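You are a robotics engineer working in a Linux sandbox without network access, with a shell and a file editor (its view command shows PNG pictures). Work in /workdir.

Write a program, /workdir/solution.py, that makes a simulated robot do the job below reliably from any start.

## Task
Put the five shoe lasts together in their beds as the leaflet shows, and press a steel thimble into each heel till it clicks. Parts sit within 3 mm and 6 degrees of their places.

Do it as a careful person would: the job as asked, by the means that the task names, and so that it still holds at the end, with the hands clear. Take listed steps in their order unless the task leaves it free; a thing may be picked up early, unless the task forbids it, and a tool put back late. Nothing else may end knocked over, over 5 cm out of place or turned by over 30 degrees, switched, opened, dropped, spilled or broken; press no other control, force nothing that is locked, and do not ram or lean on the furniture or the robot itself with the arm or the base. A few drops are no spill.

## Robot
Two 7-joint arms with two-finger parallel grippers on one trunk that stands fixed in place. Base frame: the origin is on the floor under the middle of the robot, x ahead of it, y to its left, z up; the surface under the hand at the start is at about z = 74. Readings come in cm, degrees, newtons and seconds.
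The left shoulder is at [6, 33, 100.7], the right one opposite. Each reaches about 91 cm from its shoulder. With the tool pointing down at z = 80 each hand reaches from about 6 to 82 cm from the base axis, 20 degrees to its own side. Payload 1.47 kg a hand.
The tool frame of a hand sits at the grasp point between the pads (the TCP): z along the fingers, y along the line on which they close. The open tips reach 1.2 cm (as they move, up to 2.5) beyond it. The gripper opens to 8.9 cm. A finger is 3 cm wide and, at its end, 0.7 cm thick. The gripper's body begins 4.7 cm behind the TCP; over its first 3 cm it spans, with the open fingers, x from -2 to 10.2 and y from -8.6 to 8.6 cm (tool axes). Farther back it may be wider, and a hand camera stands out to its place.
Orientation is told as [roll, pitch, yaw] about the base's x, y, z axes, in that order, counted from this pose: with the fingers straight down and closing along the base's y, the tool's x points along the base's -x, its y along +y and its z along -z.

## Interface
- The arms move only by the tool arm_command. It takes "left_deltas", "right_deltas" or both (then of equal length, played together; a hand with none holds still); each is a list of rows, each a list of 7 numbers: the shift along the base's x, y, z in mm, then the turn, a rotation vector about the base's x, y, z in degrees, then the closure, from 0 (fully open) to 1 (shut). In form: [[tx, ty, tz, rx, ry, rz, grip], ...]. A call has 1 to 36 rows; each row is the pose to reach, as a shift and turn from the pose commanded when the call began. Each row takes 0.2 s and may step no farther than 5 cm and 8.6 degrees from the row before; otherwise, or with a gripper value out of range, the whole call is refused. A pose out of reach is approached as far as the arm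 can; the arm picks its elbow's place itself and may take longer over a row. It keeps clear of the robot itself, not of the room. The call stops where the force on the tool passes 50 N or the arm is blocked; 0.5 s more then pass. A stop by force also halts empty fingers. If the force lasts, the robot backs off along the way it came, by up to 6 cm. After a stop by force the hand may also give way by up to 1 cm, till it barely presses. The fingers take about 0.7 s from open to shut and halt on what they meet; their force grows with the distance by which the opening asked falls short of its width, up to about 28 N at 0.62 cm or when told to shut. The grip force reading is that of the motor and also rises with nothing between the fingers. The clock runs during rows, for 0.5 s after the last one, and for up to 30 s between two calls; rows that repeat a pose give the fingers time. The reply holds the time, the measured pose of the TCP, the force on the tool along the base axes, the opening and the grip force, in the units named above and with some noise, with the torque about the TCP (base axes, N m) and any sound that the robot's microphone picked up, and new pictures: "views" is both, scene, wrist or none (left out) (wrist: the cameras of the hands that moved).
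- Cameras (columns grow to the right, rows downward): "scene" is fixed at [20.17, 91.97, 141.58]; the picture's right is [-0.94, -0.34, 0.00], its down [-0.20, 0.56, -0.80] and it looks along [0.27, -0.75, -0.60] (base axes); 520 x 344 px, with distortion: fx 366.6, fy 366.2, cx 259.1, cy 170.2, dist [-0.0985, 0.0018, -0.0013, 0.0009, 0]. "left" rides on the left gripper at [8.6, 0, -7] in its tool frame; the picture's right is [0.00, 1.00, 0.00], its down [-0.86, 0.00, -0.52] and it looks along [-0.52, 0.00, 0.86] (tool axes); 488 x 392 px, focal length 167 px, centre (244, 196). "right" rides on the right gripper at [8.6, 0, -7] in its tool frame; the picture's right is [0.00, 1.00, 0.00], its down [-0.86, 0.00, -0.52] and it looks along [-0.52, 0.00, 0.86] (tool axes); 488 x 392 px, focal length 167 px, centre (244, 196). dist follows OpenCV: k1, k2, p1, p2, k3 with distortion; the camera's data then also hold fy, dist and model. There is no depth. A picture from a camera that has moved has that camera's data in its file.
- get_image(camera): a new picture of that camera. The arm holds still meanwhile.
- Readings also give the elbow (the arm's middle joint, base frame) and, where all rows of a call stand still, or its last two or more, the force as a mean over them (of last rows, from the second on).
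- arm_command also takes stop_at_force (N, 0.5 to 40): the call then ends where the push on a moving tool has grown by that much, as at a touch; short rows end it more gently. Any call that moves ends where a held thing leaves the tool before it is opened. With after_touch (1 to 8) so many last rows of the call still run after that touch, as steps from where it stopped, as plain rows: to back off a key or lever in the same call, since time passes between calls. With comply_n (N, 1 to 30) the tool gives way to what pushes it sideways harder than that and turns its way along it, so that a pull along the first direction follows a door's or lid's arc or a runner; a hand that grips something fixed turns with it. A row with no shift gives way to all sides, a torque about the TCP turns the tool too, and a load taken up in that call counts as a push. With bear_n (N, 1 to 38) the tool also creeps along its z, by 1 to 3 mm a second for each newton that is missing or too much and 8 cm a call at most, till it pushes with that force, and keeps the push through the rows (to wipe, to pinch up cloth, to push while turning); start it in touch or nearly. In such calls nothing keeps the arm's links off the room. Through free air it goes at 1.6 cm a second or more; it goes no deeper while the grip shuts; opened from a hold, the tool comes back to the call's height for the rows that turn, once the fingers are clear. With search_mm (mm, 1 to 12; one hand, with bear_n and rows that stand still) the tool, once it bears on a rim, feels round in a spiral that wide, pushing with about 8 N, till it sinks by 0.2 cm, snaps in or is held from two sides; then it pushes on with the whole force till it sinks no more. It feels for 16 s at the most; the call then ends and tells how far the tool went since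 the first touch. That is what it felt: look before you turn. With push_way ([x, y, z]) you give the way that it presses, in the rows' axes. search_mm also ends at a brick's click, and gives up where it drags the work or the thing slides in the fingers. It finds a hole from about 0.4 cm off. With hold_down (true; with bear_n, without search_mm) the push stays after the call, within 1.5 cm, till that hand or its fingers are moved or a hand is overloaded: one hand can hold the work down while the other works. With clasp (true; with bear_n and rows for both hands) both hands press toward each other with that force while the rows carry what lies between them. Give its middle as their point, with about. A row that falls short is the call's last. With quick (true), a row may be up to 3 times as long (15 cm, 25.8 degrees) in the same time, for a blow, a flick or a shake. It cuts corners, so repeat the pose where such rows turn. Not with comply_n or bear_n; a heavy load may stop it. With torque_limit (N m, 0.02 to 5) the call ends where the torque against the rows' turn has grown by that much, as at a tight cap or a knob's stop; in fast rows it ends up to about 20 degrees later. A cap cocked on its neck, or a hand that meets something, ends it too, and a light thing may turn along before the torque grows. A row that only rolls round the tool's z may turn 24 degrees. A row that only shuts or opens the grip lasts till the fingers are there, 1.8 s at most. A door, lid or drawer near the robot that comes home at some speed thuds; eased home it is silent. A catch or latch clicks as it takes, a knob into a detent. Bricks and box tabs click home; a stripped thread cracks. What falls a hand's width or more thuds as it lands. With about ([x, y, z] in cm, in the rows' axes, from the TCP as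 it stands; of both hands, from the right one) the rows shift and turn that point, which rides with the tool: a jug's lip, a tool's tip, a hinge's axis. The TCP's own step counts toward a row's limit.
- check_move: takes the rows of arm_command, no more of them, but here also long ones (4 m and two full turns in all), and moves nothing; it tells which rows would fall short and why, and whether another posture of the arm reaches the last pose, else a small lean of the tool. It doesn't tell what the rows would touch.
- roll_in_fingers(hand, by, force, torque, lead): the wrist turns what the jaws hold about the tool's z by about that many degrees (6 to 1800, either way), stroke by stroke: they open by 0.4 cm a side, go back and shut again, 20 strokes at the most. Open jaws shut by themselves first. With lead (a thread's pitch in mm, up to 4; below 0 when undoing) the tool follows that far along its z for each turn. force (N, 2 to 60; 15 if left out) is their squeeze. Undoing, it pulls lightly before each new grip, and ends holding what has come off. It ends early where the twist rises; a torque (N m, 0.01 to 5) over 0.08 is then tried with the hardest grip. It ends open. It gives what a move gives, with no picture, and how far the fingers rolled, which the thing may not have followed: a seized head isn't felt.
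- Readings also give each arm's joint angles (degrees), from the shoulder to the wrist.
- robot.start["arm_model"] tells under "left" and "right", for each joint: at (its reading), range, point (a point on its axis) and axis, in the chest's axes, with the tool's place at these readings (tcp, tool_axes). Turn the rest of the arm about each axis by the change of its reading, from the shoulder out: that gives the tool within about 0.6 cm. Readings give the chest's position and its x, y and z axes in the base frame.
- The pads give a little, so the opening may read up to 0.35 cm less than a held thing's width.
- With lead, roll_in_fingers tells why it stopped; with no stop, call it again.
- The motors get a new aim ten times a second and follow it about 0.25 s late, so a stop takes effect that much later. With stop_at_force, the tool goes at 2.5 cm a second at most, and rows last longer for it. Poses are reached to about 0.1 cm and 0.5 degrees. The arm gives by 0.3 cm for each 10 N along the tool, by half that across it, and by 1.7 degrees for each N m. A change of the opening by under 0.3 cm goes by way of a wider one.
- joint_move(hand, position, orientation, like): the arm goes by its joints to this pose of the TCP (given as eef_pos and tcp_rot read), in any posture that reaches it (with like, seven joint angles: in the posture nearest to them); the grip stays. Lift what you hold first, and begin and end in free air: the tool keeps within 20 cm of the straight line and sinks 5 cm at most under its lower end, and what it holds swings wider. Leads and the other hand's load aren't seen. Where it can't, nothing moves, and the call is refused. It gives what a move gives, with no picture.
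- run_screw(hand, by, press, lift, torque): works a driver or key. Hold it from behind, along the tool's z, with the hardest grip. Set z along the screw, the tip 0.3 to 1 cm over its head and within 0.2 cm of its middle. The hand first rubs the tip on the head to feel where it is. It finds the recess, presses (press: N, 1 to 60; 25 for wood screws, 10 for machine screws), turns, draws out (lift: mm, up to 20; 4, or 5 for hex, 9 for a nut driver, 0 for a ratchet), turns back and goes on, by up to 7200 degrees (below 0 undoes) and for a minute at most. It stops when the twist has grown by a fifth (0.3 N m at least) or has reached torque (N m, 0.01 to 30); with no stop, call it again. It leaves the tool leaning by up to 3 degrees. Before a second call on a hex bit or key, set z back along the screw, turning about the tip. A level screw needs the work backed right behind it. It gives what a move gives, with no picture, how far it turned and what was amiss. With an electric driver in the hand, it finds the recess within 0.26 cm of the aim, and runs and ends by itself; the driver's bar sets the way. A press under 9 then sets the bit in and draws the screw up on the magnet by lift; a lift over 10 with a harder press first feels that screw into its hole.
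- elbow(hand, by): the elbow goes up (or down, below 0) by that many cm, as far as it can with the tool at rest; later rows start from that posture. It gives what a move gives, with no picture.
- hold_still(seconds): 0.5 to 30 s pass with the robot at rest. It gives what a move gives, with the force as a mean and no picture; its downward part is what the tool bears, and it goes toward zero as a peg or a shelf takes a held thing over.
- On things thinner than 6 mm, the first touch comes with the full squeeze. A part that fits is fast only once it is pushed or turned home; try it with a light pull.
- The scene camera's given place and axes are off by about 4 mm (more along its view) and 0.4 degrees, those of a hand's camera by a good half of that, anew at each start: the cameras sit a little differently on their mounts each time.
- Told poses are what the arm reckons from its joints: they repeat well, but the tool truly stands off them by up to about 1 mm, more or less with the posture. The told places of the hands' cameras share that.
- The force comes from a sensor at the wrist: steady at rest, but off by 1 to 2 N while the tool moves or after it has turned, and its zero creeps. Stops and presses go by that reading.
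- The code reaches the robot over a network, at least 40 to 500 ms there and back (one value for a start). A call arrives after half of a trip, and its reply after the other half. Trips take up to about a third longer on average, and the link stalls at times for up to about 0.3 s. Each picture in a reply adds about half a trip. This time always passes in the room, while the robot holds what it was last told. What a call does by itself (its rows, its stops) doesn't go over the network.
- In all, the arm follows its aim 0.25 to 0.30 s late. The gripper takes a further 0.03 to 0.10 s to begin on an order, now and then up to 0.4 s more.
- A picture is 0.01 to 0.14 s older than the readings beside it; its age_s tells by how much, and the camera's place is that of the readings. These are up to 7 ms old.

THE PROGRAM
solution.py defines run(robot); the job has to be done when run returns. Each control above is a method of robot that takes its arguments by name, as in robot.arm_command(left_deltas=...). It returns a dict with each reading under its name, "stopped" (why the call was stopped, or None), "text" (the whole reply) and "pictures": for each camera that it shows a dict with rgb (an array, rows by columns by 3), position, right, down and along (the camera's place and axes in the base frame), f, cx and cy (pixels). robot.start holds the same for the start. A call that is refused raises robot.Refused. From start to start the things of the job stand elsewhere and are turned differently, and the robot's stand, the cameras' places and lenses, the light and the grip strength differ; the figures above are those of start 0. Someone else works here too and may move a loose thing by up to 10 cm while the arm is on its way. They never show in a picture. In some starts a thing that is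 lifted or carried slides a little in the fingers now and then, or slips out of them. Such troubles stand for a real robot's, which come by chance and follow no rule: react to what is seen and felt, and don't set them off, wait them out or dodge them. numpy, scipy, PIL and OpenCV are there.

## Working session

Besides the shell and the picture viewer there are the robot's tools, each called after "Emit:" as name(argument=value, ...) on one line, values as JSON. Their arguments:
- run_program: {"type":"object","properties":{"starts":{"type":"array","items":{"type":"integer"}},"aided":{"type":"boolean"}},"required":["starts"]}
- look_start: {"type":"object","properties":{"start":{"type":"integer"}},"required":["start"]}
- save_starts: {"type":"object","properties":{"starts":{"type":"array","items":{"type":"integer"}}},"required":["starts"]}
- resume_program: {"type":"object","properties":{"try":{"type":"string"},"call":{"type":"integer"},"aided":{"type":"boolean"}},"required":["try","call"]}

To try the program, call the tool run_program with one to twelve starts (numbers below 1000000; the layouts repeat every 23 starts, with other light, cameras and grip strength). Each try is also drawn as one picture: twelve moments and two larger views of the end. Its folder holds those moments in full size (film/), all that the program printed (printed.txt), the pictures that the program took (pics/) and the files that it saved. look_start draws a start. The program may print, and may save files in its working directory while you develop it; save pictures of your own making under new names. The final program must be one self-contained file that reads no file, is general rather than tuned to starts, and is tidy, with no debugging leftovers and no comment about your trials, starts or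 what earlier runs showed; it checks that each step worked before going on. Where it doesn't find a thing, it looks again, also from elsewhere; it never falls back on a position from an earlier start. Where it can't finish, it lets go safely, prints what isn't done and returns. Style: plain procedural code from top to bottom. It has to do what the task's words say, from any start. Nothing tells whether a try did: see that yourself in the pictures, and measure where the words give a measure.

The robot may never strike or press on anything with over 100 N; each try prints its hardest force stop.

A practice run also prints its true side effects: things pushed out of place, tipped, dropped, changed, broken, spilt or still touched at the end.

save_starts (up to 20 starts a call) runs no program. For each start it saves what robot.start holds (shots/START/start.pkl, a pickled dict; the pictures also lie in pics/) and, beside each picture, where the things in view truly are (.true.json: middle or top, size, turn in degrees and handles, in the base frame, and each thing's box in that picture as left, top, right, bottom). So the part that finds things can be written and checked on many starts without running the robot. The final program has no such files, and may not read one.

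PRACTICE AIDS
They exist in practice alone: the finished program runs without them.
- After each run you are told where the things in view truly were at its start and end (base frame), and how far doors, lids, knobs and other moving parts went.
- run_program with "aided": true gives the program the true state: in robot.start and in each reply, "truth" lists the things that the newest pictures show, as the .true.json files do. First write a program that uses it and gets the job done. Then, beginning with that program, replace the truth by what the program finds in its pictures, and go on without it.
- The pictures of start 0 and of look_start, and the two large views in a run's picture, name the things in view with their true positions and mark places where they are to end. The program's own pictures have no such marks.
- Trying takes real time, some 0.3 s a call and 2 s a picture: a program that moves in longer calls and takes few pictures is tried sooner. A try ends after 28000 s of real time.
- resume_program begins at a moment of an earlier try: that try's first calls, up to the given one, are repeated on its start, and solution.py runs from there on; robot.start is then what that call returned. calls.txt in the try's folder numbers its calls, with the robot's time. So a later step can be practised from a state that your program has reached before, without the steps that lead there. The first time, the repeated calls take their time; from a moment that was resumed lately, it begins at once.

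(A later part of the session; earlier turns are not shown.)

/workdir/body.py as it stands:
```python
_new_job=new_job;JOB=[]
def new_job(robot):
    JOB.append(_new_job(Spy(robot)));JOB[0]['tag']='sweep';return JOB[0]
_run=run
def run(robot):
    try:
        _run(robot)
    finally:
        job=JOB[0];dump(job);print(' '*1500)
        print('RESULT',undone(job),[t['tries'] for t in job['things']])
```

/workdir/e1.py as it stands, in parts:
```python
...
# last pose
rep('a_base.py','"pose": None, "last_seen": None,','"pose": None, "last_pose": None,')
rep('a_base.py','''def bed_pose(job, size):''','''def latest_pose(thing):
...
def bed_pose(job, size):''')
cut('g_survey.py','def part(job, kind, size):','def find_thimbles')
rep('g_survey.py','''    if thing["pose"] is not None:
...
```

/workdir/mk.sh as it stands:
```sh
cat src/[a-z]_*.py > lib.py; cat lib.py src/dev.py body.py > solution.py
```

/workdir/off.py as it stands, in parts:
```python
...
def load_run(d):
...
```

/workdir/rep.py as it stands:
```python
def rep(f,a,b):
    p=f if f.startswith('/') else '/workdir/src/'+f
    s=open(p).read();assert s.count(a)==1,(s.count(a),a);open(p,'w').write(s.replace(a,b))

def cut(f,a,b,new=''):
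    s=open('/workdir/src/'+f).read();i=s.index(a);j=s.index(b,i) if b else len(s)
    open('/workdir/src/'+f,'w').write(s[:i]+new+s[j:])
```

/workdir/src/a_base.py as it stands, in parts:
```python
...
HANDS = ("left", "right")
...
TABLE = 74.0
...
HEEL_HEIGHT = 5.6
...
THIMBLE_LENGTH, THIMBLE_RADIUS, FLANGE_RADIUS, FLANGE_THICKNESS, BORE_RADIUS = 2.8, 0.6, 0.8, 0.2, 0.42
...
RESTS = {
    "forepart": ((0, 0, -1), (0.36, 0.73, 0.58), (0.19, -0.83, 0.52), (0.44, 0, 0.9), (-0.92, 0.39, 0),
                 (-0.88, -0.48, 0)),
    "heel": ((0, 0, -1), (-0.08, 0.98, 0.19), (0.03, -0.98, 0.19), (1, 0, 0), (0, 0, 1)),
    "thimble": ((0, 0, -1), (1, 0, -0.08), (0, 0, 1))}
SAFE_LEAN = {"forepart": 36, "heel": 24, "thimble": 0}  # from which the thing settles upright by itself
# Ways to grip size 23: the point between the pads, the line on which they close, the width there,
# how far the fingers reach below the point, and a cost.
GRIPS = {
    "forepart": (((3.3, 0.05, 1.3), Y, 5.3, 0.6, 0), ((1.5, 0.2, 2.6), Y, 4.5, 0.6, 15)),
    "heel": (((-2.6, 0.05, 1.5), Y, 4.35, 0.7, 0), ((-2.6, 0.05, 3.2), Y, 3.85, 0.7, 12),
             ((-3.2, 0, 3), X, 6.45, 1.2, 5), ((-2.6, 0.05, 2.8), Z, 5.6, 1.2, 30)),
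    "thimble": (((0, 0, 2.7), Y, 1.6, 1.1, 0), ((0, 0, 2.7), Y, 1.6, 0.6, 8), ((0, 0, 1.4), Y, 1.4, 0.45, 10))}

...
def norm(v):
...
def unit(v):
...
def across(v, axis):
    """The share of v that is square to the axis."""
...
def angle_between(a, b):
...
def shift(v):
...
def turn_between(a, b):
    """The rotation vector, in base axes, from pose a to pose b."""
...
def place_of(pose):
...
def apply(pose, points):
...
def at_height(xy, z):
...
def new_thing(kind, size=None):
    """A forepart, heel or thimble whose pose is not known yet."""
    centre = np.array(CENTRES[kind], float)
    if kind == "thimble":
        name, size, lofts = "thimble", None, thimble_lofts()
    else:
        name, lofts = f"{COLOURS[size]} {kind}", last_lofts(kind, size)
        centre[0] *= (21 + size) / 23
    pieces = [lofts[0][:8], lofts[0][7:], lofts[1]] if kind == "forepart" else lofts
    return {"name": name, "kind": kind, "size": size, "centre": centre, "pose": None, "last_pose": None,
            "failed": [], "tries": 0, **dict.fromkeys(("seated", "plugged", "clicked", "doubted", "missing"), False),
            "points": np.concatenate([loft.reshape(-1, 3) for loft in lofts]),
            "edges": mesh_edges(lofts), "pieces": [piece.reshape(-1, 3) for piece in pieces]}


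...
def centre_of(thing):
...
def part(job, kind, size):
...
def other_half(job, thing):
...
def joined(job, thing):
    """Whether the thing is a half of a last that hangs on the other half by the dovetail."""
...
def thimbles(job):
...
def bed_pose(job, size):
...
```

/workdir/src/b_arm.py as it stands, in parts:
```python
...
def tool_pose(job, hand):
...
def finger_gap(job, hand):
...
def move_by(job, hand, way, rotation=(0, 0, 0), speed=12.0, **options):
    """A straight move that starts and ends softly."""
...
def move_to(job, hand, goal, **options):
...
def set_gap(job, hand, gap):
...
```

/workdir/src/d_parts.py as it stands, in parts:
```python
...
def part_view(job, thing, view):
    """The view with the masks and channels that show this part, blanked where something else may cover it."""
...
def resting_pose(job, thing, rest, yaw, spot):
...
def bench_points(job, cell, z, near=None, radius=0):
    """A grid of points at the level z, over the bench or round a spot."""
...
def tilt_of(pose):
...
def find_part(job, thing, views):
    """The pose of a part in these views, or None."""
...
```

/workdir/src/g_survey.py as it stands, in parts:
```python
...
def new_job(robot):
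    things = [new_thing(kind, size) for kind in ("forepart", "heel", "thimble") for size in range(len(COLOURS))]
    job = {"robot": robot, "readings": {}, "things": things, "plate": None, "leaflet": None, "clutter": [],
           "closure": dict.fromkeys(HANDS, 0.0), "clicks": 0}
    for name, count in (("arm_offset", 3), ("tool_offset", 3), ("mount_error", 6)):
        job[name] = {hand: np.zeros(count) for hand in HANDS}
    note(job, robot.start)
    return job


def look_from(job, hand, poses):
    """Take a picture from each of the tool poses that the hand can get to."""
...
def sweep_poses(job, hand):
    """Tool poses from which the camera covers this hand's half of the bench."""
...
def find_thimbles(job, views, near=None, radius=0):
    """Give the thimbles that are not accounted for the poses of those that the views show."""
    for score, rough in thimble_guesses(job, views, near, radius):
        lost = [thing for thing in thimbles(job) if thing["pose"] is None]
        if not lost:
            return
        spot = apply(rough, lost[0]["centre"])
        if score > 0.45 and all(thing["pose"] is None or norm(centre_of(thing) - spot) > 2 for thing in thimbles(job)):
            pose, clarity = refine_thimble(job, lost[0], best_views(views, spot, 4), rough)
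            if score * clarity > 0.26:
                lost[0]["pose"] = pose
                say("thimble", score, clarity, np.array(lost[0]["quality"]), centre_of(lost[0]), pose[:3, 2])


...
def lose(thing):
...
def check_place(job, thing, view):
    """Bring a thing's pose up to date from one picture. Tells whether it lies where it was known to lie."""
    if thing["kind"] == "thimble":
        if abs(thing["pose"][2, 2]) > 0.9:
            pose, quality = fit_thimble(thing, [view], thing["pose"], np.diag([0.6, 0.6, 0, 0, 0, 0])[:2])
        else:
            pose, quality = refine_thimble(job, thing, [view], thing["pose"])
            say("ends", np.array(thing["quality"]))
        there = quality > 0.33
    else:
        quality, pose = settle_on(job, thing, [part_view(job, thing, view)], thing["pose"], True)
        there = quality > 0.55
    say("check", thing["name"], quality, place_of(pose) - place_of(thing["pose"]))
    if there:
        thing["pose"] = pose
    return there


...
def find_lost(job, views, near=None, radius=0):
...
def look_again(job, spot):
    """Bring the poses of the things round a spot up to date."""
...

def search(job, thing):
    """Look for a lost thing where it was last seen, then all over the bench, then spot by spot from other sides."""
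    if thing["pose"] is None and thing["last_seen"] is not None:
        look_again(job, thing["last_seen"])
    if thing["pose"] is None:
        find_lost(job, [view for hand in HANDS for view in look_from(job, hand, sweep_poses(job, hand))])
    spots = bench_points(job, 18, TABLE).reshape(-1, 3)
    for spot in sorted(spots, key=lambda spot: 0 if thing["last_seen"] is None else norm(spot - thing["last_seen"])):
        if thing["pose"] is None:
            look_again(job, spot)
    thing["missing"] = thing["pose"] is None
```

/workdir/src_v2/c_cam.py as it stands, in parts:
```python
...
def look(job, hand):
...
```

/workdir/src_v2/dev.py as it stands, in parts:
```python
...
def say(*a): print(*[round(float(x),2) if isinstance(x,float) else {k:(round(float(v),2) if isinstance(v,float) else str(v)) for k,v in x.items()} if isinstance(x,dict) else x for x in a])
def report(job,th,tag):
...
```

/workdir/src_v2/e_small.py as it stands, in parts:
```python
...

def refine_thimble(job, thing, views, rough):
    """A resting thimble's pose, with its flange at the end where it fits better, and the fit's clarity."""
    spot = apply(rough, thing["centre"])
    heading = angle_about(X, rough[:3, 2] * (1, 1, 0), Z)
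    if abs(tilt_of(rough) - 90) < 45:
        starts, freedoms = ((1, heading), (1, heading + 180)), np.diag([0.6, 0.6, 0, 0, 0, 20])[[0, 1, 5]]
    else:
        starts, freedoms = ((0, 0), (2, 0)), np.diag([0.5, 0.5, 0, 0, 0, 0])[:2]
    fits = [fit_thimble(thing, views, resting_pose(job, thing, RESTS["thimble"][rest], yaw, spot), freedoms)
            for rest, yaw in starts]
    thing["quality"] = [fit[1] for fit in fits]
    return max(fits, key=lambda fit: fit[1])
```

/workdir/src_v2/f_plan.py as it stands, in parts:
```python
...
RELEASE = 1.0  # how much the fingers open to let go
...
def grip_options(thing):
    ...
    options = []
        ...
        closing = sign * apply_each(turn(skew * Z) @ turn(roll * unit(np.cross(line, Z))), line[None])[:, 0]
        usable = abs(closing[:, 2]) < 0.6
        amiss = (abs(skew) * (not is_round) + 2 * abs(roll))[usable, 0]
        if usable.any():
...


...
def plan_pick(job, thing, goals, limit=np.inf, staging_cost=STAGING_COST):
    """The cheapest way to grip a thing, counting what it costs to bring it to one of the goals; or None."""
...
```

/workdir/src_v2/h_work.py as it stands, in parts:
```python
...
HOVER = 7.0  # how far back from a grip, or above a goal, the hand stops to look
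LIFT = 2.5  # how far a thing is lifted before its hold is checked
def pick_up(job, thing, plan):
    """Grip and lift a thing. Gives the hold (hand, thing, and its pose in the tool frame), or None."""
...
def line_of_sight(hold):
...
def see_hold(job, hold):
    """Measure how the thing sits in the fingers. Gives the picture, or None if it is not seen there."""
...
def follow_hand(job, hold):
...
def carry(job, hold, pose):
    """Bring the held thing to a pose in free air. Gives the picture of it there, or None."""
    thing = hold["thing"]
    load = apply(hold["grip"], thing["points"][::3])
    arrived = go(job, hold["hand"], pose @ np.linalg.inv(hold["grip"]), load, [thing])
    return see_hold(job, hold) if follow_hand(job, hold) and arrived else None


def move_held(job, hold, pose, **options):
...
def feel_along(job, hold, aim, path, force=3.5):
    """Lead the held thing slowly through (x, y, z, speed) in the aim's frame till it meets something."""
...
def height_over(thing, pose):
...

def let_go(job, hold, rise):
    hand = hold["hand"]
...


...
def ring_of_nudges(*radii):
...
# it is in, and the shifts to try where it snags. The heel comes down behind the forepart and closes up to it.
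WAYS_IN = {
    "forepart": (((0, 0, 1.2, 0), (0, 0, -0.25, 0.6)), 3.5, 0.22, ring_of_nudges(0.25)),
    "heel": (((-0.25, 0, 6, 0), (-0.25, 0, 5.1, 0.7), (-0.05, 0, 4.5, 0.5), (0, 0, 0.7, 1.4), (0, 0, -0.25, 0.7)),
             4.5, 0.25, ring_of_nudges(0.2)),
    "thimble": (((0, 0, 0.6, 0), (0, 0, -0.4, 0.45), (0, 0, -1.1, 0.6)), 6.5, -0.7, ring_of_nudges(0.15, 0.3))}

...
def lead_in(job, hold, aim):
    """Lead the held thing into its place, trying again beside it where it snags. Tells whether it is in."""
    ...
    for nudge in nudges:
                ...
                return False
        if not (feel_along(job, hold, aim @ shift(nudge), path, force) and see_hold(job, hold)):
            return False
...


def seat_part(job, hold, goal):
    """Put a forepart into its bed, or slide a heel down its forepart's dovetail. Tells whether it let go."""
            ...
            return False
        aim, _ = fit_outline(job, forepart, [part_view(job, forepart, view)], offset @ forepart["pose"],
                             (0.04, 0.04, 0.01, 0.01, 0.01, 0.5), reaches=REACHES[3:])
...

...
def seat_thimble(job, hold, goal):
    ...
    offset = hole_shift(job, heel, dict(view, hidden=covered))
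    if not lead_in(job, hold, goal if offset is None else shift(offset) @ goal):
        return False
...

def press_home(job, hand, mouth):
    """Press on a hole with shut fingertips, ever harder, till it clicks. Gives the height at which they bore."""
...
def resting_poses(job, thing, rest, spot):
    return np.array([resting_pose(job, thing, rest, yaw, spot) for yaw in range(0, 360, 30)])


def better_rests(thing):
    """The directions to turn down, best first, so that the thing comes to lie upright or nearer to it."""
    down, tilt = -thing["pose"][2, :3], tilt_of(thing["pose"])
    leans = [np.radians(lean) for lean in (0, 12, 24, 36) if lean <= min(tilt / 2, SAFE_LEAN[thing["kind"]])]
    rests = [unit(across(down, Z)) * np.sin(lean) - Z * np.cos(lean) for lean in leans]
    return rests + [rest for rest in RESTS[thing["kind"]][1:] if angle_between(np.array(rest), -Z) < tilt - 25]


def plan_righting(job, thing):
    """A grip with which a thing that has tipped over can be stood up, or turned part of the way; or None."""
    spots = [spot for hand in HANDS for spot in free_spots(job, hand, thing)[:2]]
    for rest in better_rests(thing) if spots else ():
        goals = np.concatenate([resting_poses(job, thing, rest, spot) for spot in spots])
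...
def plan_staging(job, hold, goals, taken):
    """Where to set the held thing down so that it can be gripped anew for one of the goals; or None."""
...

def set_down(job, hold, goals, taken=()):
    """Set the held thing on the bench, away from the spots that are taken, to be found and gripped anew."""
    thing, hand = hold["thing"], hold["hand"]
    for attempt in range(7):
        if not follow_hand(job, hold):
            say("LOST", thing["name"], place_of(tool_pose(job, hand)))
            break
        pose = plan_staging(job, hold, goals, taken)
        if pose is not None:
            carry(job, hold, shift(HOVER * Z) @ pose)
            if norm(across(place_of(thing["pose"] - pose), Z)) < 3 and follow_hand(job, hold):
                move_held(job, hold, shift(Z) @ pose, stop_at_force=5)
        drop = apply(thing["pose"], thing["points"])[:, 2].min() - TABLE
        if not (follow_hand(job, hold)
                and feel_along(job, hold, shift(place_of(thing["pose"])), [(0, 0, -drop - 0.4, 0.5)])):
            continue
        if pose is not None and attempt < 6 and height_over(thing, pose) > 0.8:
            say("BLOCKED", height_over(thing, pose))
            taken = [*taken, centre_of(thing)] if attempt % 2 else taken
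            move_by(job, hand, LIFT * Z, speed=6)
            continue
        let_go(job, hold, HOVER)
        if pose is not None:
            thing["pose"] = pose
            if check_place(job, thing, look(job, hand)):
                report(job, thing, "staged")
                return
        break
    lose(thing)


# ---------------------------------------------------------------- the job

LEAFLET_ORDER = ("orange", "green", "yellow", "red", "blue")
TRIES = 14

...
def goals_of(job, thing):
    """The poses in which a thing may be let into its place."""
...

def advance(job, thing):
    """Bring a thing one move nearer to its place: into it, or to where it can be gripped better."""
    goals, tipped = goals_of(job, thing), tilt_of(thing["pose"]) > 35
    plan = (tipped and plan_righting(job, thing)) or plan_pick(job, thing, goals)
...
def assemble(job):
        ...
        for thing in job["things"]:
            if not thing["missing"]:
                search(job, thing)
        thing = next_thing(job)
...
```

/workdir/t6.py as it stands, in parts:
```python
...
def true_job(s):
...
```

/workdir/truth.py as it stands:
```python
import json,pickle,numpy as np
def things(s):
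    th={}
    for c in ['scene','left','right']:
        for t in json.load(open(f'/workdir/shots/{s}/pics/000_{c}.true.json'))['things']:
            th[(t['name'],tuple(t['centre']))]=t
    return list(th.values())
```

```bash
cd /workdir && cat > e2.py <<'EOF'
from rep import *
cut('g_survey.py','def search(job, thing):',None,'''def search(job, thing):
    """Look for a lost thing where it was last seen, then all over the bench, then spot by spot from other sides."""
    last_seen = place_of(job["plate"]) if thing["last_pose"] is None else apply(thing["last_pose"], thing["centre"])
    job["glimpses"] = []
    look_again(job, last_seen)
    if thing["pose"] is None:
        find_lost(job, [view for hand in HANDS for view in look_from(job, hand, sweep_poses(job, hand))])
    for spot in sorted(bench_points(job, 18, TABLE).reshape(-1, 3), key=lambda spot: norm(spot - last_seen)):
        if thing["pose"] is None:
            look_again(job, spot)
    for _, pose in sorted(job["glimpses"], key=lambda glimpse: -glimpse[0]):
        untried = all(norm(place_of(pose - tried)) > 3.5 for tried in job["guesses"])
        if thing["pose"] is None and thing["kind"] == "thimble" and untried:
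            thing["pose"] = pose
            job["guesses"].append(pose)
            say("GUESS", place_of(pose))
    thing["missing"] = thing["pose"] is None


''')
rep('g_survey.py','''"closure": dict.fromkeys(HANDS, 0.0), "clicks": 0}''','''"closure": dict.fromkeys(HANDS, 0.0), "clicks": 0, "glimpses": [], "guesses": []}''')
rep('g_survey.py','''            if score * clarity > 0.26:
                lost[0]["pose"] = pose
                say("thimble", score, clarity, np.array(lost[0]["quality"]), centre_of(lost[0]), pose[:3, 2])
''','''            say("thimble", score * clarity, clarity, np.array(lost[0]["quality"]), apply(pose, lost[0]["centre"]), pose[:3, 2])
            if score * clarity > 0.35:
                lost[0]["pose"] = pose
            elif clarity > 0.33:
                job["glimpses"].append((score * clarity, pose))
''')
rep('g_survey.py','''    """Give the thimbles that are not accounted for the poses of those that the views show."""''',
'''    """Give the thimbles that are not accounted for the poses of those that the views show. Note faint ones."""''')
rep('h_work.py','''            if not thing["missing"]:
                search(job, thing)''','''            if thing["pose"] is None and not thing["missing"]:
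                search(job, thing)''')
# flange end bias
rep('e_small.py','''def refine_thimble(job, thing, views, rough):
    """A resting thimble's pose, with its flange at the end where it fits better, and the fit's clarity."""''',
'''def refine_thimble(job, thing, views, rough, margin=0.0):
    """A resting thimble's pose and the fit's clarity. Its ends are swapped if that fits better by the margin."""''')
rep('e_small.py','''        starts, freedoms = ((0, 0), (2, 0)), np.diag''','''        starts = ((0, 0), (2, 0)) if tilt_of(rough) < 90 else ((2, 0), (0, 0))
        freedoms = np.diag''')
rep('e_small.py','''    return max(fits, key=lambda fit: fit[1])
''','''    return fits[int(fits[1][1] > fits[0][1] + margin)]
''')
rep('g_survey.py','''refine_thimble(job, thing, [view], thing["pose"])''','''refine_thimble(job, thing, [view], thing["pose"], 0.05)''')
# lead in
cut('h_work.py','WAYS_IN = {','    "thimble": (((0, 0, 0.6','''WAYS_IN = {
    "forepart": (((-0.05, 0, 1.2, 0), (-0.05, 0, -0.25, 0.6)), 3.5, 0.22, ring_of_nudges(0.25)),
    "heel": (((-0.3, 0, 6, 0), (-0.3, 0, 5.1, 0.7), (-0.1, 0, 4.5, 0.5), (-0.05, 0, 0.7, 1.4), (-0.05, 0, -0.25, 0.7)),
             5.5, 0.25, ring_of_nudges(0.17)),
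''')
cut('h_work.py','        if not (feel_along(job, hold, aim @ shift(nudge)','def seat_part','''        in_sight = thing["kind"] != "heel"  # down in its bed a heel shows too little of its outline
        if not feel_along(job, hold, aim @ shift(nudge), path, force) or (in_sight and not see_hold(job, hold)):
            return False
        height = height_over(thing, aim)
        say("lead", nudge, place_of(np.linalg.inv(aim) @ thing["pose"]), height, job["readings"][hand + "_contact_force"])
        if height < depth:
            return True
        if thing["kind"] == "thimble" and nudge is nudges[0] and abs(height) > 0.2:
            sight = line_of_sight(hold)  # the touch tells the slip along it, which the camera cannot
            slip = np.clip(height, -0.45, 0.45) * sight / (tool_pose(job, hand)[2, :3] @ sight)
            hold["grip"] = shift(-slip) @ hold["grip"]
        move_by(job, hand, max(entry[2] - height, 0.5) * Z, speed=4)
        if not (follow_hand(job, hold) and (in_sight or see_hold(job, hold))):
            return False
    return False


''')
rep('h_work.py','''[part_view(job, forepart, view)], offset @ forepart["pose"],''','''[part_view(job, forepart, view)], aim,''')
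rep('h_work.py','''    load = apply(hold["grip"], thing["points"][::3])
''','''    load = apply(hold["grip"], thing["points"][::3])
    if joined(job, thing):
        move_by(job, hold["hand"], (HEEL_HEIGHT - LIFT) * Z, speed=4)
''')
# thimble that leaves the fingers over the hole
cut('h_work.py','    if not lead_in(job, hold, goal if offset is None','def press_home','''    aim = goal if offset is None else shift(offset) @ goal
    if lead_in(job, hold, aim):
        aim = thing["pose"]
    elif follow_hand(job, hold):
        return False
    mouth, clicks = at_height(place_of(aim)[:2], place_of(goal)[2]), job["clicks"]
    let_go(job, hold, 2.5)
    thing["pose"] = goal @ shift((FLANGE_THICKNESS - THIMBLE_LENGTH) * Z)
    height = press_home(job, hold["hand"], mouth)
    if job["clicks"] > clicks or FLANGE_THICKNESS < height < 1:
        thing["seated"] = heel["plugged"] = True
        heel["clicked"] = job["clicks"] > clicks
    else:
        lose(thing)
    return True


''')
# safe lean from the shape
rep('a_base.py','''SAFE_LEAN = {"forepart": 36, "heel": 24, "thimble": 0}  # from which the thing settles upright by itself
''','')
cut('h_work.py','def better_rests','def plan_righting','''def better_rests(thing):
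    """The directions to turn down, best first, so that the thing settles upright or comes nearer to it."""
    down, tilt = -thing["pose"][2, :3], tilt_of(thing["pose"])
    leans = np.radians(np.arange(0, 85, 10.5))
    downs = np.outer(np.sin(leans), unit(across(down, Z))) - np.outer(np.cos(leans), Z)
    heights = ((thing["points"] - thing["centre"]) @ downs.T).max(0)
    balance = np.argmax(np.r_[np.diff(heights), -1] < 0)
    rests = list(downs[:max(min(balance, int(tilt / 20)), 1)])
    return rests + [rest for rest in RESTS[thing["kind"]][1:] if angle_between(np.array(rest), -Z) < tilt - 25]


''')
rep('a_base.py','''((1.5, 0.2, 2.6), Y, 4.5, 0.6, 15)),''','''((1.5, 0.2, 2.6), Y, 4.5, 0.6, 15),
                 ((6.2, -0.2, 1.05), unit(np.array([0.1, 0, 1])), 2.4, 0.6, 20)),''')
cut('h_work.py','def set_down','# ---------------------------------------------------------------- the job','''def set_down(job, hold, goals, taken=()):
    """Set the held thing on the bench, away from the spots that are taken, to be found and gripped anew."""
    thing, hand = hold["thing"], hold["hand"]
    for attempts_left in range(7)[::-1]:
        if not follow_hand(job, hold):
            say("LOST", thing["name"], place_of(tool_pose(job, hand)))
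            break
        pose = plan_staging(job, hold, goals, taken)
        if pose is not None:
            taken = [*taken, apply(pose, thing["centre"])] if attempts_left % 2 else taken
            carry(job, hold, shift(HOVER * Z) @ pose)
            if follow_hand(job, hold) and norm(across(apply(thing["pose"] - pose, thing["centre"]), Z)) < 3:
                move_held(job, hold, shift(Z) @ pose, stop_at_force=5)
            elif attempts_left:
                continue
        drop = lowest_point(thing) - TABLE
        if not (follow_hand(job, hold)
                and feel_along(job, hold, shift(place_of(thing["pose"])), [(0, 0, -drop - 0.4, 0.5)])):
            continue
        if pose is not None and attempts_left and lowest_point(thing) > TABLE + 0.8:
            say("BLOCKED", lowest_point(thing))
            move_by(job, hand, LIFT * Z, speed=6)
            continue
        set_gap(job, hand, finger_gap(job, hand) + RELEASE)
        move_to(job, hand, tool_pose(job, hand) @ shift(-HOVER * Z), speed=4)
        if pose is not None and norm(place_of(thing["pose"] - pose)) < 2:
            thing["pose"] = pose
            if tilt_of(pose) < 1 and check_place(job, thing, look(job, hand)):
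                report(job, thing, "staged")
                return
        break
    lose(thing)


''')
rep('h_work.py','''def let_go(job''','''def lowest_point(thing):
    return apply(thing["pose"], thing["points"])[:, 2].min()


def let_go(job''')
rep('h_work.py','''def advance(job, thing):
    """Bring a thing one move nearer to its place: into it, or to where it can be gripped better."""
''','''def shift_last(job, heel):
    """Shift a last that is together, but not down in its bed, home by its heel. Failing that, take the heel off."""
    goals, forepart = goals_of(job, heel), other_half(job, heel)
    plan = plan_pick(job, heel, goals)
    near = norm(place_of(heel["pose"] - goals[0])) < 1.2 and not heel["shifted"]
    hold = plan and pick_up(job, heel, plan)
    if hold:
        heel["shifted"], heel["seated"] = near, False
        if near:
            move_held(job, hold, goals[0] @ shift((-0.1, 0, LIFT)), speed=0.5, stop_at_force=6)
            feel_along(job, hold, goals[0], WAYS_IN["heel"][0][-2:], WAYS_IN["heel"][1])
            let_go(job, hold, HOVER)
            lose(heel)
        else:
            set_down(job, hold, goals)
        lose(forepart)


def advance(job, thing):
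    """Bring a thing one move nearer to its place: into it, or to where it can be gripped better."""
    if thing["kind"] == "forepart" and joined(job, thing):
        shift_last(job, other_half(job, thing))
        return
''')
rep('a_base.py','''"failed": [], "tries": 0, **dict.fromkeys(("seated", "plugged", "clicked", "doubted", "missing"), False),''',
'''"failed": [], "tries": 0,
            **dict.fromkeys(("seated", "plugged", "clicked", "shifted", "doubted", "missing"), False),''')
EOF
python e2.py; sh mk.sh; python -c "import lib"
cat > t12.py <<'EOF'
from off import *
job,V=load_run('019_start0');job['leaflet']=job['plate']@shift((24,0,-1.2))
for s in range(5):
    part(job,'forepart',s)['pose']=bed_pose(job,s)
f,h=part(job,'forepart',4),part(job,'heel',4)
for sl in (slice(100,103),slice(119,122),slice(122,125),slice(125,128)):
  f['pose']=bed_pose(job,4)@shift((.6,0,.2));h['pose']=bed_pose(job,4)@shift((.48,.19,0));lose(f);lose(h)
  for th in (f,h):
    t=time.time();th['pose']=find_part(job,th,V[sl])
    print(th['name'],np.array(th['quality'][:5]),None if th['pose'] is None else (apply(th['pose']-bed_pose(job,4),th['centre']),turn_between(bed_pose(job,4),th['pose'])),round(time.time()-t,1))
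EOF
python t12.py
```

```text
Traceback (most recent call last):
  File "<string>", line 1, in <module>
    import lib
  File "/workdir/lib.py", line 99, in <module>
    ((6.2, -0.2, 1.05), unit(np.array([0.1, 0, 1])), 2.4, 0.6, 20)),
                        ^^^^
NameError: name 'unit' is not defined
Traceback (most recent call last):
  File "/workdir/t12.py", line 1, in <module>
    from off import *
  File "/workdir/off.py", line 4, in <module>
    from lib import *
  File "/workdir/lib.py", line 99, in <module>
    ((6.2, -0.2, 1.05), unit(np.array([0.1, 0, 1])), 2.4, 0.6, 20)),
                        ^^^^
NameError: name 'unit' is not defined
```

```bash
cd /workdir && python - <<'EOF'
from rep import *
rep('a_base.py','unit(np.array([0.1, 0, 1]))','0.1 * X + 0.995 * Z')
EOF
python t12.py
```

```text
red forepart [1.  1.  0.6] (array([ 0.64, -0.13,  0.28]), array([-1.37, -2.17, -1.24])) 0.2
red heel [0.99 0.99 0.6 ] (array([0.5 , 0.13, 0.13]), array([-2.03, -1.79, -2.  ])) 0.2
red forepart [0.95 0.95 0.6 ] (array([ 0.7 , -0.11,  0.17]), array([-1.55, -2.6 , -1.55])) 0.2
red heel [0.88 0.88 0.6 ] (array([0.46, 0.15, 0.1 ]), array([-1.3 , -0.99, -2.51])) 0.2
red forepart [1.   0.97 0.6 ] (array([ 0.48, -0.21,  0.32]), array([-1.3 , -3.06, -1.94])) 0.1
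red heel [0.96 0.96 0.6 ] (array([ 0.44,  0.4 , -0.06]), array([-1.4 ,  0.07,  1.02])) 0.1
red forepart [0.97 0.97 0.6 ] (array([ 0.63, -0.08,  0.21]), array([ 0.16, -4.22, -1.8 ])) 0.1
red heel [0.91 0.91 0.6 ] (array([0.54, 0.19, 0.17]), array([-0.97, -2.85, -2.64])) 0.2
```

```bash
cd /workdir && nproc && cat > t13.py <<'EOF'
from t6 import *
kind=sys.argv[1]
job=true_job(10);job['things']=[t for t in job['things'] if t['pose'] is not None]
for th in job['things']:
    if th['kind']!='thimble': th['pose']=bed_pose(job,th['size']);th['seated']=True
th=thimbles(job)[0] if kind=='thimble' else part(job,kind,3)
if kind=='forepart':
    for s in range(5): part(job,'heel',s)['pose']=None
th['seated']=False
rng=np.random.default_rng(1)
for r,rest in list(enumerate(RESTS[kind]))[1:]:
    for k in range(6):
        spot=np.array([rng.uniform(42,80),rng.choice([-28,38]),76]);yaw=rng.uniform(0,360)
        th['pose']=resting_pose(job,th,rest,yaw,spot);t=time.time()
        goals=goals_of(job,th)
        p=plan_righting(job,th);how='right'
        if not p: p=plan_pick(job,th,goals);how='pick'
        out=''
        if p:
            hold=dict(hand=p['hand'],thing=th,grip=np.linalg.inv(p['pose'])@th['pose']);job['readings'][p['hand']+'_finger_gap']=p['width']
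            t1=time.time();s=plan_staging(job,hold,goals,())
            out='%s c%.0f w%.1f sq%d lean%.0f roll%.0f -> %s  %.0fs+%.0fs'%(how,p['cost'],p['width'],p['square'],angle_between(p['pose'][:3,2],-Z),np.degrees(np.arcsin(p['pose'][2,1])),None if s is None else (-s[2,:3],round(tilt_of(s))),t1-t,time.time()-t1)
        print(kind,r,spot[:2],round(yaw),out,flush=True)
EOF
for k in forepart heel thimble; do OMP_NUM_THREADS=1 timeout 550 python t13.py $k > /tmp/t13_$k.txt 2>&1 & sleep 3; done; wait; cat /tmp/t13_*.txt
```

```text
2
Traceback (most recent call last):
  File "/workdir/t13.py", line 21, in <module>
    t1=time.time();s=plan_staging(job,hold,goals,())
                     ~~~~~~~~~~~~^^^^^^^^^^^^^^^^^^^
  File "/workdir/lib.py", line 1824, in plan_staging
    say("staging", least, None if best is None else (place_of(best), best[:3, 2]))
    ^^^
NameError: name 'say' is not defined
Traceback (most recent call last):
  File "/workdir/t13.py", line 21, in <module>
    t1=time.time();s=plan_staging(job,hold,goals,())
                     ~~~~~~~~~~~~^^^^^^^^^^^^^^^^^^^
  File "/workdir/lib.py", line 1824, in plan_staging
    say("staging", least, None if best is None else (place_of(best), best[:3, 2]))
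    ^^^
NameError: name 'say' is not defined
Traceback (most recent call last):
  File "/workdir/t13.py", line 21, in <module>
    t1=time.time();s=plan_staging(job,hold,goals,())
                     ~~~~~~~~~~~~^^^^^^^^^^^^^^^^^^^
  File "/workdir/lib.py", line 1824, in plan_staging
    say("staging", least, None if best is None else (place_of(best), best[:3, 2]))
    ^^^
NameError: name 'say' is not defined
```

```bash
cd /workdir && echo "import lib;lib.say=lib.report=lambda *a:None" >> off.py; for k in forepart heel thimble; do OMP_NUM_THREADS=1 timeout 550 python t13.py $k > /tmp/t13_$k.txt 2>&1 & sleep 3; done; wait; cat /tmp/t13_*.txt
```

```text
forepart 1 [61.45 38.  ] 52 pick c67 w5.4 sq0 lean35 roll-35 -> (array([0.36, 0.73, 0.58]), 125)  1s+1s
forepart 1 [78.05 38.  ] 112 pick c85 w2.4 sq0 lean26 roll-26 -> (array([ 0.35,  0.71, -0.61]), 52)  1s+2s
forepart 1 [ 58.09 -28.  ] 147 pick c78 w5.4 sq0 lean40 roll35 -> (array([0.36, 0.73, 0.58]), 125)  1s+1s
forepart 1 [62.88 38.  ] 10 pick c68 w5.4 sq0 lean36 roll-35 -> (array([0.36, 0.73, 0.58]), 125)  1s+2s
forepart 1 [70.63 38.  ] 119 pick c76 w5.4 sq0 lean50 roll35 -> (array([0.36, 0.73, 0.58]), 125)  1s+2s
forepart 1 [71.96 38.  ] 109 pick c73 w5.4 sq0 lean45 roll35 -> (array([0.36, 0.73, 0.58]), 125)  1s+2s
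forepart 2 [59.23 38.  ] 145 right c51 w2.4 sq1 lean34 roll33 -> (array([ 0.12, -0.51, -0.85]), 32)  1s+2s
forepart 2 [ 49.73 -28.  ] 94 right c51 w2.4 sq1 lean34 roll33 -> (array([ 0.12, -0.51, -0.85]), 32)  1s+1s
forepart 2 [ 70.51 -28.  ] 175 right c51 w2.4 sq1 lean34 roll33 -> (array([ 0.12, -0.51, -0.85]), 32)  1s+1s
forepart 2 [ 79.27 -28.  ] 346 right c56 w2.4 sq1 lean38 roll-33 -> (array([ 0.12, -0.51, -0.85]), 32)  1s+1s
forepart 2 [ 69.54 -28.  ] 100 right c89 w2.4 sq1 lean53 roll33 -> (array([ 0.15, -0.65, -0.74]), 42)  1s+1s
forepart 2 [48.1 38. ] 349 right c51 w2.4 sq1 lean34 roll33 -> (array([ 0.12, -0.51, -0.85]), 32)  1s+2s
forepart 3 [ 61.61 -28.  ] 224 right c51 w5.4 sq1 lean45 roll0 -> (array([ 0.67, -0.  , -0.74]), 42)  2s+1s
forepart 3 [ 71.51 -28.  ] 221 right c51 w5.4 sq1 lean45 roll0 -> (array([ 0.67, -0.  , -0.74]), 42)  2s+1s
forepart 3 [ 76.86 -28.  ] 190 pick c36 w5.4 sq1 lean10 roll0 -> (array([ 0.44, -0.  ,  0.9 ]), 154)  2s+3s
forepart 3 [ 59.45 -28.  ] 22 right c54 w5.4 sq1 lean30 roll0 -> (array([ 0.79, -0.  , -0.61]), 53)  1s+2s
forepart 3 [66.37 38.  ] 213 right c76 w4.6 sq1 lean45 roll0 -> (array([ 0.52, -0.  , -0.85]), 31)  1s+2s
forepart 3 [51.88 38.  ] 302 right c76 w4.6 sq1 lean45 roll0 -> (array([ 0.52, -0.  , -0.85]), 31)  2s+2s
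forepart 4 [61.36 38.  ] 271 right c65 w4.6 sq1 lean25 roll-23 -> (array([-0.17,  0.07, -0.98]), 10)  1s+2s
forepart 4 [47.62 38.  ] 295 right c47 w4.6 sq1 lean49 roll-23 -> (array([-0., -0., -1.]), 0)  1s+0s
forepart 4 [67.96 38.  ] 69 right c48 w2.4 sq1 lean5 roll-5 -> (array([-0.48,  0.2 , -0.85]), 32)  1s+3s
forepart 4 [72.49 38.  ] 69 right c70 w4.6 sq1 lean25 roll-23 -> (array([-0.17,  0.07, -0.98]), 10)  1s+1s
forepart 4 [ 45.1 -28. ] 310 right c47 w4.6 sq1 lean49 roll-23 -> (array([-0., -0., -1.]), 0)  1s+0s
forepart 4 [75.31 38.  ] 170 right c65 w4.6 sq1 lean25 roll-23 -> (array([-0.17,  0.07, -0.98]), 10)  1s+1s
forepart 5 [52.41 38.  ] 232 right c49 w4.6 sq1 lean52 roll29 -> (array([-0., -0., -1.]), 0)  0s+0s
forepart 5 [ 69.36 -28.  ] 301 right c26 w5.4 sq1 lean30 roll-29 -> (array([-0.46, -0.25, -0.85]), 32)  1s+1s
forepart 5 [ 52.71 -28.  ] 230 right c50 w4.6 sq1 lean46 roll29 -> (array([-0., -0., -1.]), 0)  0s+1s
forepart 5 [ 72.59 -28.  ] 347 right c49 w4.6 sq1 lean52 roll29 -> (array([-0., -0., -1.]), 0)  0s+0s
forepart 5 [ 47.72 -28.  ] 322 right c51 w4.6 sq1 lean34 roll29 -> (array([-0.16, -0.09, -0.98]), 10)  1s+1s
forepart 5 [ 58.06 -28.  ] 212 right c50 w4.6 sq1 lean52 roll-29 -> (array([-0., -0., -1.]), 0)  0s+0s
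heel 1 [61.45 38.  ] 52 right c48 w6.7 sq1 lean38 roll5 -> (array([-0., -0., -1.]), 0)  0s+1s
heel 1 [78.05 38.  ] 112 right c48 w6.7 sq1 lean38 roll5 -> (array([-0., -0., -1.]), 0)  0s+1s
heel 1 [ 58.09 -28.  ] 147 right c45 w6.7 sq1 lean30 roll5 -> (array([-0.01,  0.18, -0.98]), 10)  1s+2s
heel 1 [62.88 38.  ] 10 right c48 w6.7 sq1 lean38 roll5 -> (array([-0., -0., -1.]), 0)  0s+2s
heel 1 [70.63 38.  ] 119 right c48 w6.7 sq1 lean38 roll5 -> (array([-0., -0., -1.]), 0)  0s+2s
heel 1 [71.96 38.  ] 109 right c35 w6.7 sq1 lean45 roll-5 -> (array([-0.01,  0.18, -0.98]), 10)  1s+0s
heel 2 [59.23 38.  ] 145 right c48 w6.7 sq1 lean38 roll2 -> (array([-0., -0., -1.]), 0)  1s+2s
heel 2 [ 49.73 -28.  ] 94 right c55 w6.7 sq1 lean38 roll2 -> (array([-0., -0., -1.]), 0)  0s+1s
heel 2 [ 70.51 -28.  ] 175 right c56 w6.7 sq1 lean38 roll2 -> (array([-0., -0., -1.]), 0)  0s+1s
heel 2 [ 79.27 -28.  ] 346 right c54 w6.7 sq1 lean30 roll2 -> (array([ 0.01, -0.18, -0.98]), 10)  0s+1s
heel 2 [ 69.54 -28.  ] 100 right c55 w6.7 sq1 lean10 roll2 -> (array([ 0.01, -0.36, -0.93]), 21)  1s+1s
heel 2 [48.1 38. ] 349 right c48 w6.7 sq1 lean38 roll2 -> (array([-0., -0., -1.]), 0)  0s+2s
heel 3 [ 61.61 -28.  ] 224 right c40 w4.0 sq1 lean45 roll0 -> (array([-0., -0., -1.]), 0)  1s+0s
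heel 3 [ 71.51 -28.  ] 221 right c40 w4.0 sq1 lean45 roll0 -> (array([-0., -0., -1.]), 0)  0s+0s
heel 3 [ 76.86 -28.  ] 190 right c32 w4.0 sq1 lean20 roll0 -> (array([ 0.36, -0.  , -0.93]), 21)  1s+0s
heel 3 [ 59.45 -28.  ] 22 right c59 w4.0 sq1 lean30 roll0 -> (array([-0., -0., -1.]), 0)  1s+1s
heel 3 [66.37 38.  ] 213 right c40 w4.0 sq1 lean45 roll0 -> (array([-0., -0., -1.]), 0)  1s+0s
heel 3 [51.88 38.  ] 302 right c40 w4.0 sq1 lean45 roll0 -> (array([-0., -0., -1.]), 0)  1s+0s
heel 4 [61.36 38.  ] 271 right c34 w6.7 sq1 lean20 roll0 -> (array([-0.08,  0.98,  0.19]), 101)  1s+4s
heel 4 [47.62 38.  ] 295 right c34 w6.7 sq1 lean20 roll0 -> (array([-0.08,  0.98,  0.19]), 101)  1s+3s
heel 4 [67.96 38.  ] 69 right c34 w6.7 sq1 lean20 roll0 -> (array([-0.08,  0.98,  0.19]), 101)  1s+3s
heel 4 [72.49 38.  ] 69 right c34 w6.7 sq1 lean20 roll0 -> (array([-0.08,  0.98,  0.19]), 101)  1s+4s
heel 4 [ 45.1 -28. ] 310 right c50 w6.7 sq1 lean20 roll0 -> (array([-0.08,  0.98,  0.19]), 101)  1s+2s
heel 4 [75.31 38.  ] 170 right c34 w6.7 sq1 lean20 roll0 -> (array([-0.08,  0.98,  0.19]), 101)  1s+4s
thimble 1 [61.45 38.  ] 52 right c38 w1.6 sq1 lean30 roll0 -> (array([-0., -0., -1.]), 0)  0s+0s
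thimble 1 [78.05 38.  ] 112 right c33 w1.6 sq1 lean45 roll0 -> (array([-0., -0., -1.]), 0)  0s+0s
thimble 1 [ 58.09 -28.  ] 147 right c34 w1.6 sq1 lean38 roll0 -> (array([-0., -0., -1.]), 0)  0s+0s
thimble 1 [62.88 38.  ] 10 right c46 w1.6 sq1 lean20 roll0 -> (array([-0., -0., -1.]), 0)  0s+1s
thimble 1 [70.63 38.  ] 119 right c33 w1.6 sq1 lean45 roll0 -> (array([-0., -0., -1.]), 0)  1s+0s
thimble 1 [71.96 38.  ] 109 right c33 w1.6 sq1 lean45 roll0 -> (array([-0., -0., -1.]), 0)  0s+0s
thimble 2 [59.23 38.  ] 145 pick c45 w1.4 sq1 lean0 roll0 -> (array([-0., -0.,  1.]), 180)  4s+16s
thimble 2 [ 49.73 -28.  ] 94 pick c45 w1.4 sq1 lean0 roll-0 -> (array([-0., -0.,  1.]), 180)  4s+13s
thimble 2 [ 70.51 -28.  ] 175 pick c45 w1.4 sq1 lean0 roll0 -> (array([-0., -0.,  1.]), 180)  3s+13s
thimble 2 [ 79.27 -28.  ] 346 pick c46 w1.4 sq1 lean10 roll-0 -> (array([-0., -0.,  1.]), 180)  1s+10s
thimble 2 [ 69.54 -28.  ] 100 pick c45 w1.4 sq1 lean0 roll-0 -> (array([-0., -0.,  1.]), 180)  2s+10s
thimble 2 [48.1 38. ] 349 pick c45 w1.4 sq1 lean0 roll0 -> (array([-0., -0.,  1.]), 180)  3s+12s
```

```bash
cd /workdir && python - <<'EOF'
from rep import *
rep('f_plan.py','usable = abs(closing[:, 2]) < 0.6\n','usable = abs(closing[:, 2]) < 0.66\n')
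rep('a_base.py','((0, 0, 1.4), Y, 1.4, 0.45, 10))}','((0, 0, 1.4), Y, 1.4, 0.45, 10),\n                ((0, 0, 0.3), Y, 1.2, 0.45, 20))}')
rep('h_work.py','''    return np.array([resting_pose(job, thing, rest, yaw, spot) for yaw in range(0, 360, 30)])
''','''    """The poses in which to let go of a thing at a spot: a little above the bench if it is to lie on its side."""
    poses = np.array([resting_pose(job, thing, rest, yaw, spot) for yaw in range(0, 360, 30)])
    return shift(0.5 * Z * (rest[2] > -0.2)) @ poses
''')
EOF
for k in forepart thimble; do OMP_NUM_THREADS=1 timeout 550 python t13.py $k > /tmp/t13_$k.txt 2>&1 & sleep 3; done; wait; head -18 /tmp/t13_forepart.txt; cat /tmp/t13_thimble.txt
```

```text
forepart 1 [61.45 38.  ] 52 right c53 w2.4 sq1 lean38 roll38 -> (array([ 0.23,  0.47, -0.85]), 31)  1s+1s
forepart 1 [78.05 38.  ] 112 right c59 w2.4 sq1 lean47 roll-38 -> (array([ 0.23,  0.47, -0.85]), 31)  1s+2s
forepart 1 [ 58.09 -28.  ] 147 right c53 w2.4 sq1 lean39 roll-38 -> (array([ 0.23,  0.47, -0.85]), 31)  1s+1s
forepart 1 [62.88 38.  ] 10 right c53 w2.4 sq1 lean39 roll38 -> (array([ 0.23,  0.47, -0.85]), 31)  1s+1s
forepart 1 [70.63 38.  ] 119 right c59 w2.4 sq1 lean47 roll-38 -> (array([ 0.23,  0.47, -0.85]), 31)  1s+1s
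forepart 1 [71.96 38.  ] 109 right c64 w2.4 sq1 lean52 roll-38 -> (array([ 0.23,  0.47, -0.85]), 31)  1s+1s
forepart 2 [59.23 38.  ] 145 right c51 w2.4 sq1 lean34 roll33 -> (array([ 0.12, -0.51, -0.85]), 32)  1s+1s
forepart 2 [ 49.73 -28.  ] 94 right c51 w2.4 sq1 lean34 roll33 -> (array([ 0.12, -0.51, -0.85]), 32)  1s+1s
forepart 2 [ 70.51 -28.  ] 175 right c51 w2.4 sq1 lean34 roll33 -> (array([ 0.12, -0.51, -0.85]), 32)  1s+1s
forepart 2 [ 79.27 -28.  ] 346 right c56 w2.4 sq1 lean38 roll-33 -> (array([ 0.12, -0.51, -0.85]), 32)  1s+1s
forepart 2 [ 69.54 -28.  ] 100 right c89 w2.4 sq1 lean53 roll33 -> (array([ 0.15, -0.65, -0.74]), 42)  0s+0s
forepart 2 [48.1 38. ] 349 right c51 w2.4 sq1 lean34 roll33 -> (array([ 0.12, -0.51, -0.85]), 32)  1s+1s
forepart 3 [ 61.61 -28.  ] 224 right c51 w5.4 sq1 lean45 roll0 -> (array([ 0.67, -0.  , -0.74]), 42)  1s+1s
forepart 3 [ 71.51 -28.  ] 221 right c51 w5.4 sq1 lean45 roll0 -> (array([ 0.67, -0.  , -0.74]), 42)  1s+1s
forepart 3 [ 76.86 -28.  ] 190 right c32 w4.6 sq1 lean10 roll0 -> (array([0.36, 0.73, 0.58]), 125)  1s+1s
forepart 3 [ 59.45 -28.  ] 22 right c54 w5.4 sq1 lean30 roll0 -> (array([ 0.79, -0.  , -0.61]), 53)  1s+1s
forepart 3 [66.37 38.  ] 213 right c76 w4.6 sq1 lean45 roll0 -> (array([ 0.52, -0.  , -0.85]), 31)  1s+1s
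forepart 3 [51.88 38.  ] 302 right c76 w4.6 sq1 lean45 roll0 -> (array([ 0.52, -0.  , -0.85]), 31)  1s+1s
thimble 1 [61.45 38.  ] 52 right c38 w1.6 sq1 lean30 roll0 -> (array([-0., -0., -1.]), 0)  1s+0s
thimble 1 [78.05 38.  ] 112 right c33 w1.6 sq1 lean45 roll0 -> (array([-0., -0., -1.]), 0)  0s+0s
thimble 1 [ 58.09 -28.  ] 147 right c34 w1.6 sq1 lean38 roll0 -> (array([-0., -0., -1.]), 0)  1s+0s
thimble 1 [62.88 38.  ] 10 right c46 w1.6 sq1 lean20 roll0 -> (array([-0., -0., -1.]), 0)  0s+0s
thimble 1 [70.63 38.  ] 119 right c33 w1.6 sq1 lean45 roll0 -> (array([-0., -0., -1.]), 0)  0s+0s
thimble 1 [71.96 38.  ] 109 right c33 w1.6 sq1 lean45 roll0 -> (array([-0., -0., -1.]), 0)  0s+0s
thimble 2 [59.23 38.  ] 145 pick c45 w1.4 sq1 lean0 roll-0 -> (array([-0., -0.,  1.]), 180)  6s+29s
thimble 2 [ 49.73 -28.  ] 94 pick c45 w1.4 sq1 lean0 roll-0 -> (array([-0., -0.,  1.]), 180)  6s+25s
thimble 2 [ 70.51 -28.  ] 175 pick c45 w1.4 sq1 lean0 roll0 -> (array([-0., -0.,  1.]), 180)  4s+24s
thimble 2 [ 79.27 -28.  ] 346 pick c46 w1.4 sq1 lean10 roll0 -> (array([-0., -0.,  1.]), 180)  2s+24s
thimble 2 [ 69.54 -28.  ] 100 pick c45 w1.4 sq1 lean0 roll-0 -> (array([-0., -0.,  1.]), 180)  4s+24s
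thimble 2 [48.1 38. ] 349 pick c45 w1.4 sq1 lean0 roll-0 -> (array([-0., -0.,  1.]), 180)  6s+28s
```

```bash
cd /workdir && python - <<'EOF'
from rep import *
rep('a_base.py','((0, 0, 1.4), Y, 1.4, 0.45, 10),\n                ((0, 0, 0.3), Y, 1.2, 0.45, 20))}','((0, 0, 1.4), Y, 1.4, 0.45, 10))}')
rep('h_work.py','''    rests = list(downs[:max(min(balance, int(tilt / 20)), 1)])
    return rests + [rest for rest in RESTS[thing["kind"]][1:] if angle_between(np.array(rest), -Z) < tilt - 25]
''','''    nearer = [rest for rest in np.array(RESTS[thing["kind"]][1:]) if angle_between(rest, -Z) < tilt - 25]
    return [*downs[:max(min(balance, int(tilt / 20)), 1)], *nearer, *(unit(down + rest) for rest in nearer)]
''')
EOF
OMP_NUM_THREADS=1 timeout 550 python t13.py thimble | tail -6
cat > body_drop.py <<'EOF'
# practice harness: lets some things fall during a carry, to practise recovery
_carry=carry;DROPPED=set();RNG=None
def carry(job,hold,pose):
    global RNG
    if RNG is None: RNG=np.random.default_rng(int(job['robot'].start['pictures']['left']['rgb'].sum())%100000)
    th=hold['thing'];hand=hold['hand']
    if id(th) not in DROPPED:
        DROPPED.add(id(th))
        if RNG.random()<0.45:
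            s=RNG.choice([0,0,.3,.6,1]);here=tool_pose(job,hand);goal=pose@np.linalg.inv(hold['grip'])
            if s==1: _carry(job,hold,pose)
            else:
                move_by(job,hand,RNG.uniform(4,6)*Z);move_by(job,hand,s*(place_of(goal)-place_of(here))*(1,1,0),RNG.normal(0,12,3))
            g=finger_gap(job,hand);set_gap(job,hand,g+1.5);move_by(job,hand,Z);set_gap(job,hand,0)
            print('HARNESS DROP',th['name'],s,place_of(tool_pose(job,hand)))
            follow_hand(job,hold);return None
    return _carry(job,hold,pose)
EOF
cat body_main.py >> body_drop.py; cp body_main.py body.py; sh mk.sh
```

```text
thimble 2 [59.23 38.  ] 145 right c18 w1.4 sq1 lean20 roll-0 -> (array([ 0.74, -0.  ,  0.68]), 133)  3s+5s
thimble 2 [ 49.73 -28.  ] 94 right c21 w1.4 sq1 lean20 roll-0 -> (array([ 0.74, -0.  ,  0.68]), 133)  3s+4s
thimble 2 [ 70.51 -28.  ] 175 right c21 w1.4 sq1 lean10 roll0 -> (array([ 0.74, -0.  ,  0.68]), 133)  2s+3s
thimble 2 [ 79.27 -28.  ] 346 right c18 w1.4 sq1 lean20 roll0 -> (array([ 0.74, -0.  ,  0.68]), 133)  1s+3s
thimble 2 [ 69.54 -28.  ] 100 right c18 w1.4 sq1 lean20 roll-0 -> (array([ 0.74, -0.  ,  0.68]), 133)  2s+4s
thimble 2 [48.1 38. ] 349 right c20 w1.4 sq1 lean20 roll-0 -> (array([ 0.74, -0.  ,  0.68]), 133)  3s+3s
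```

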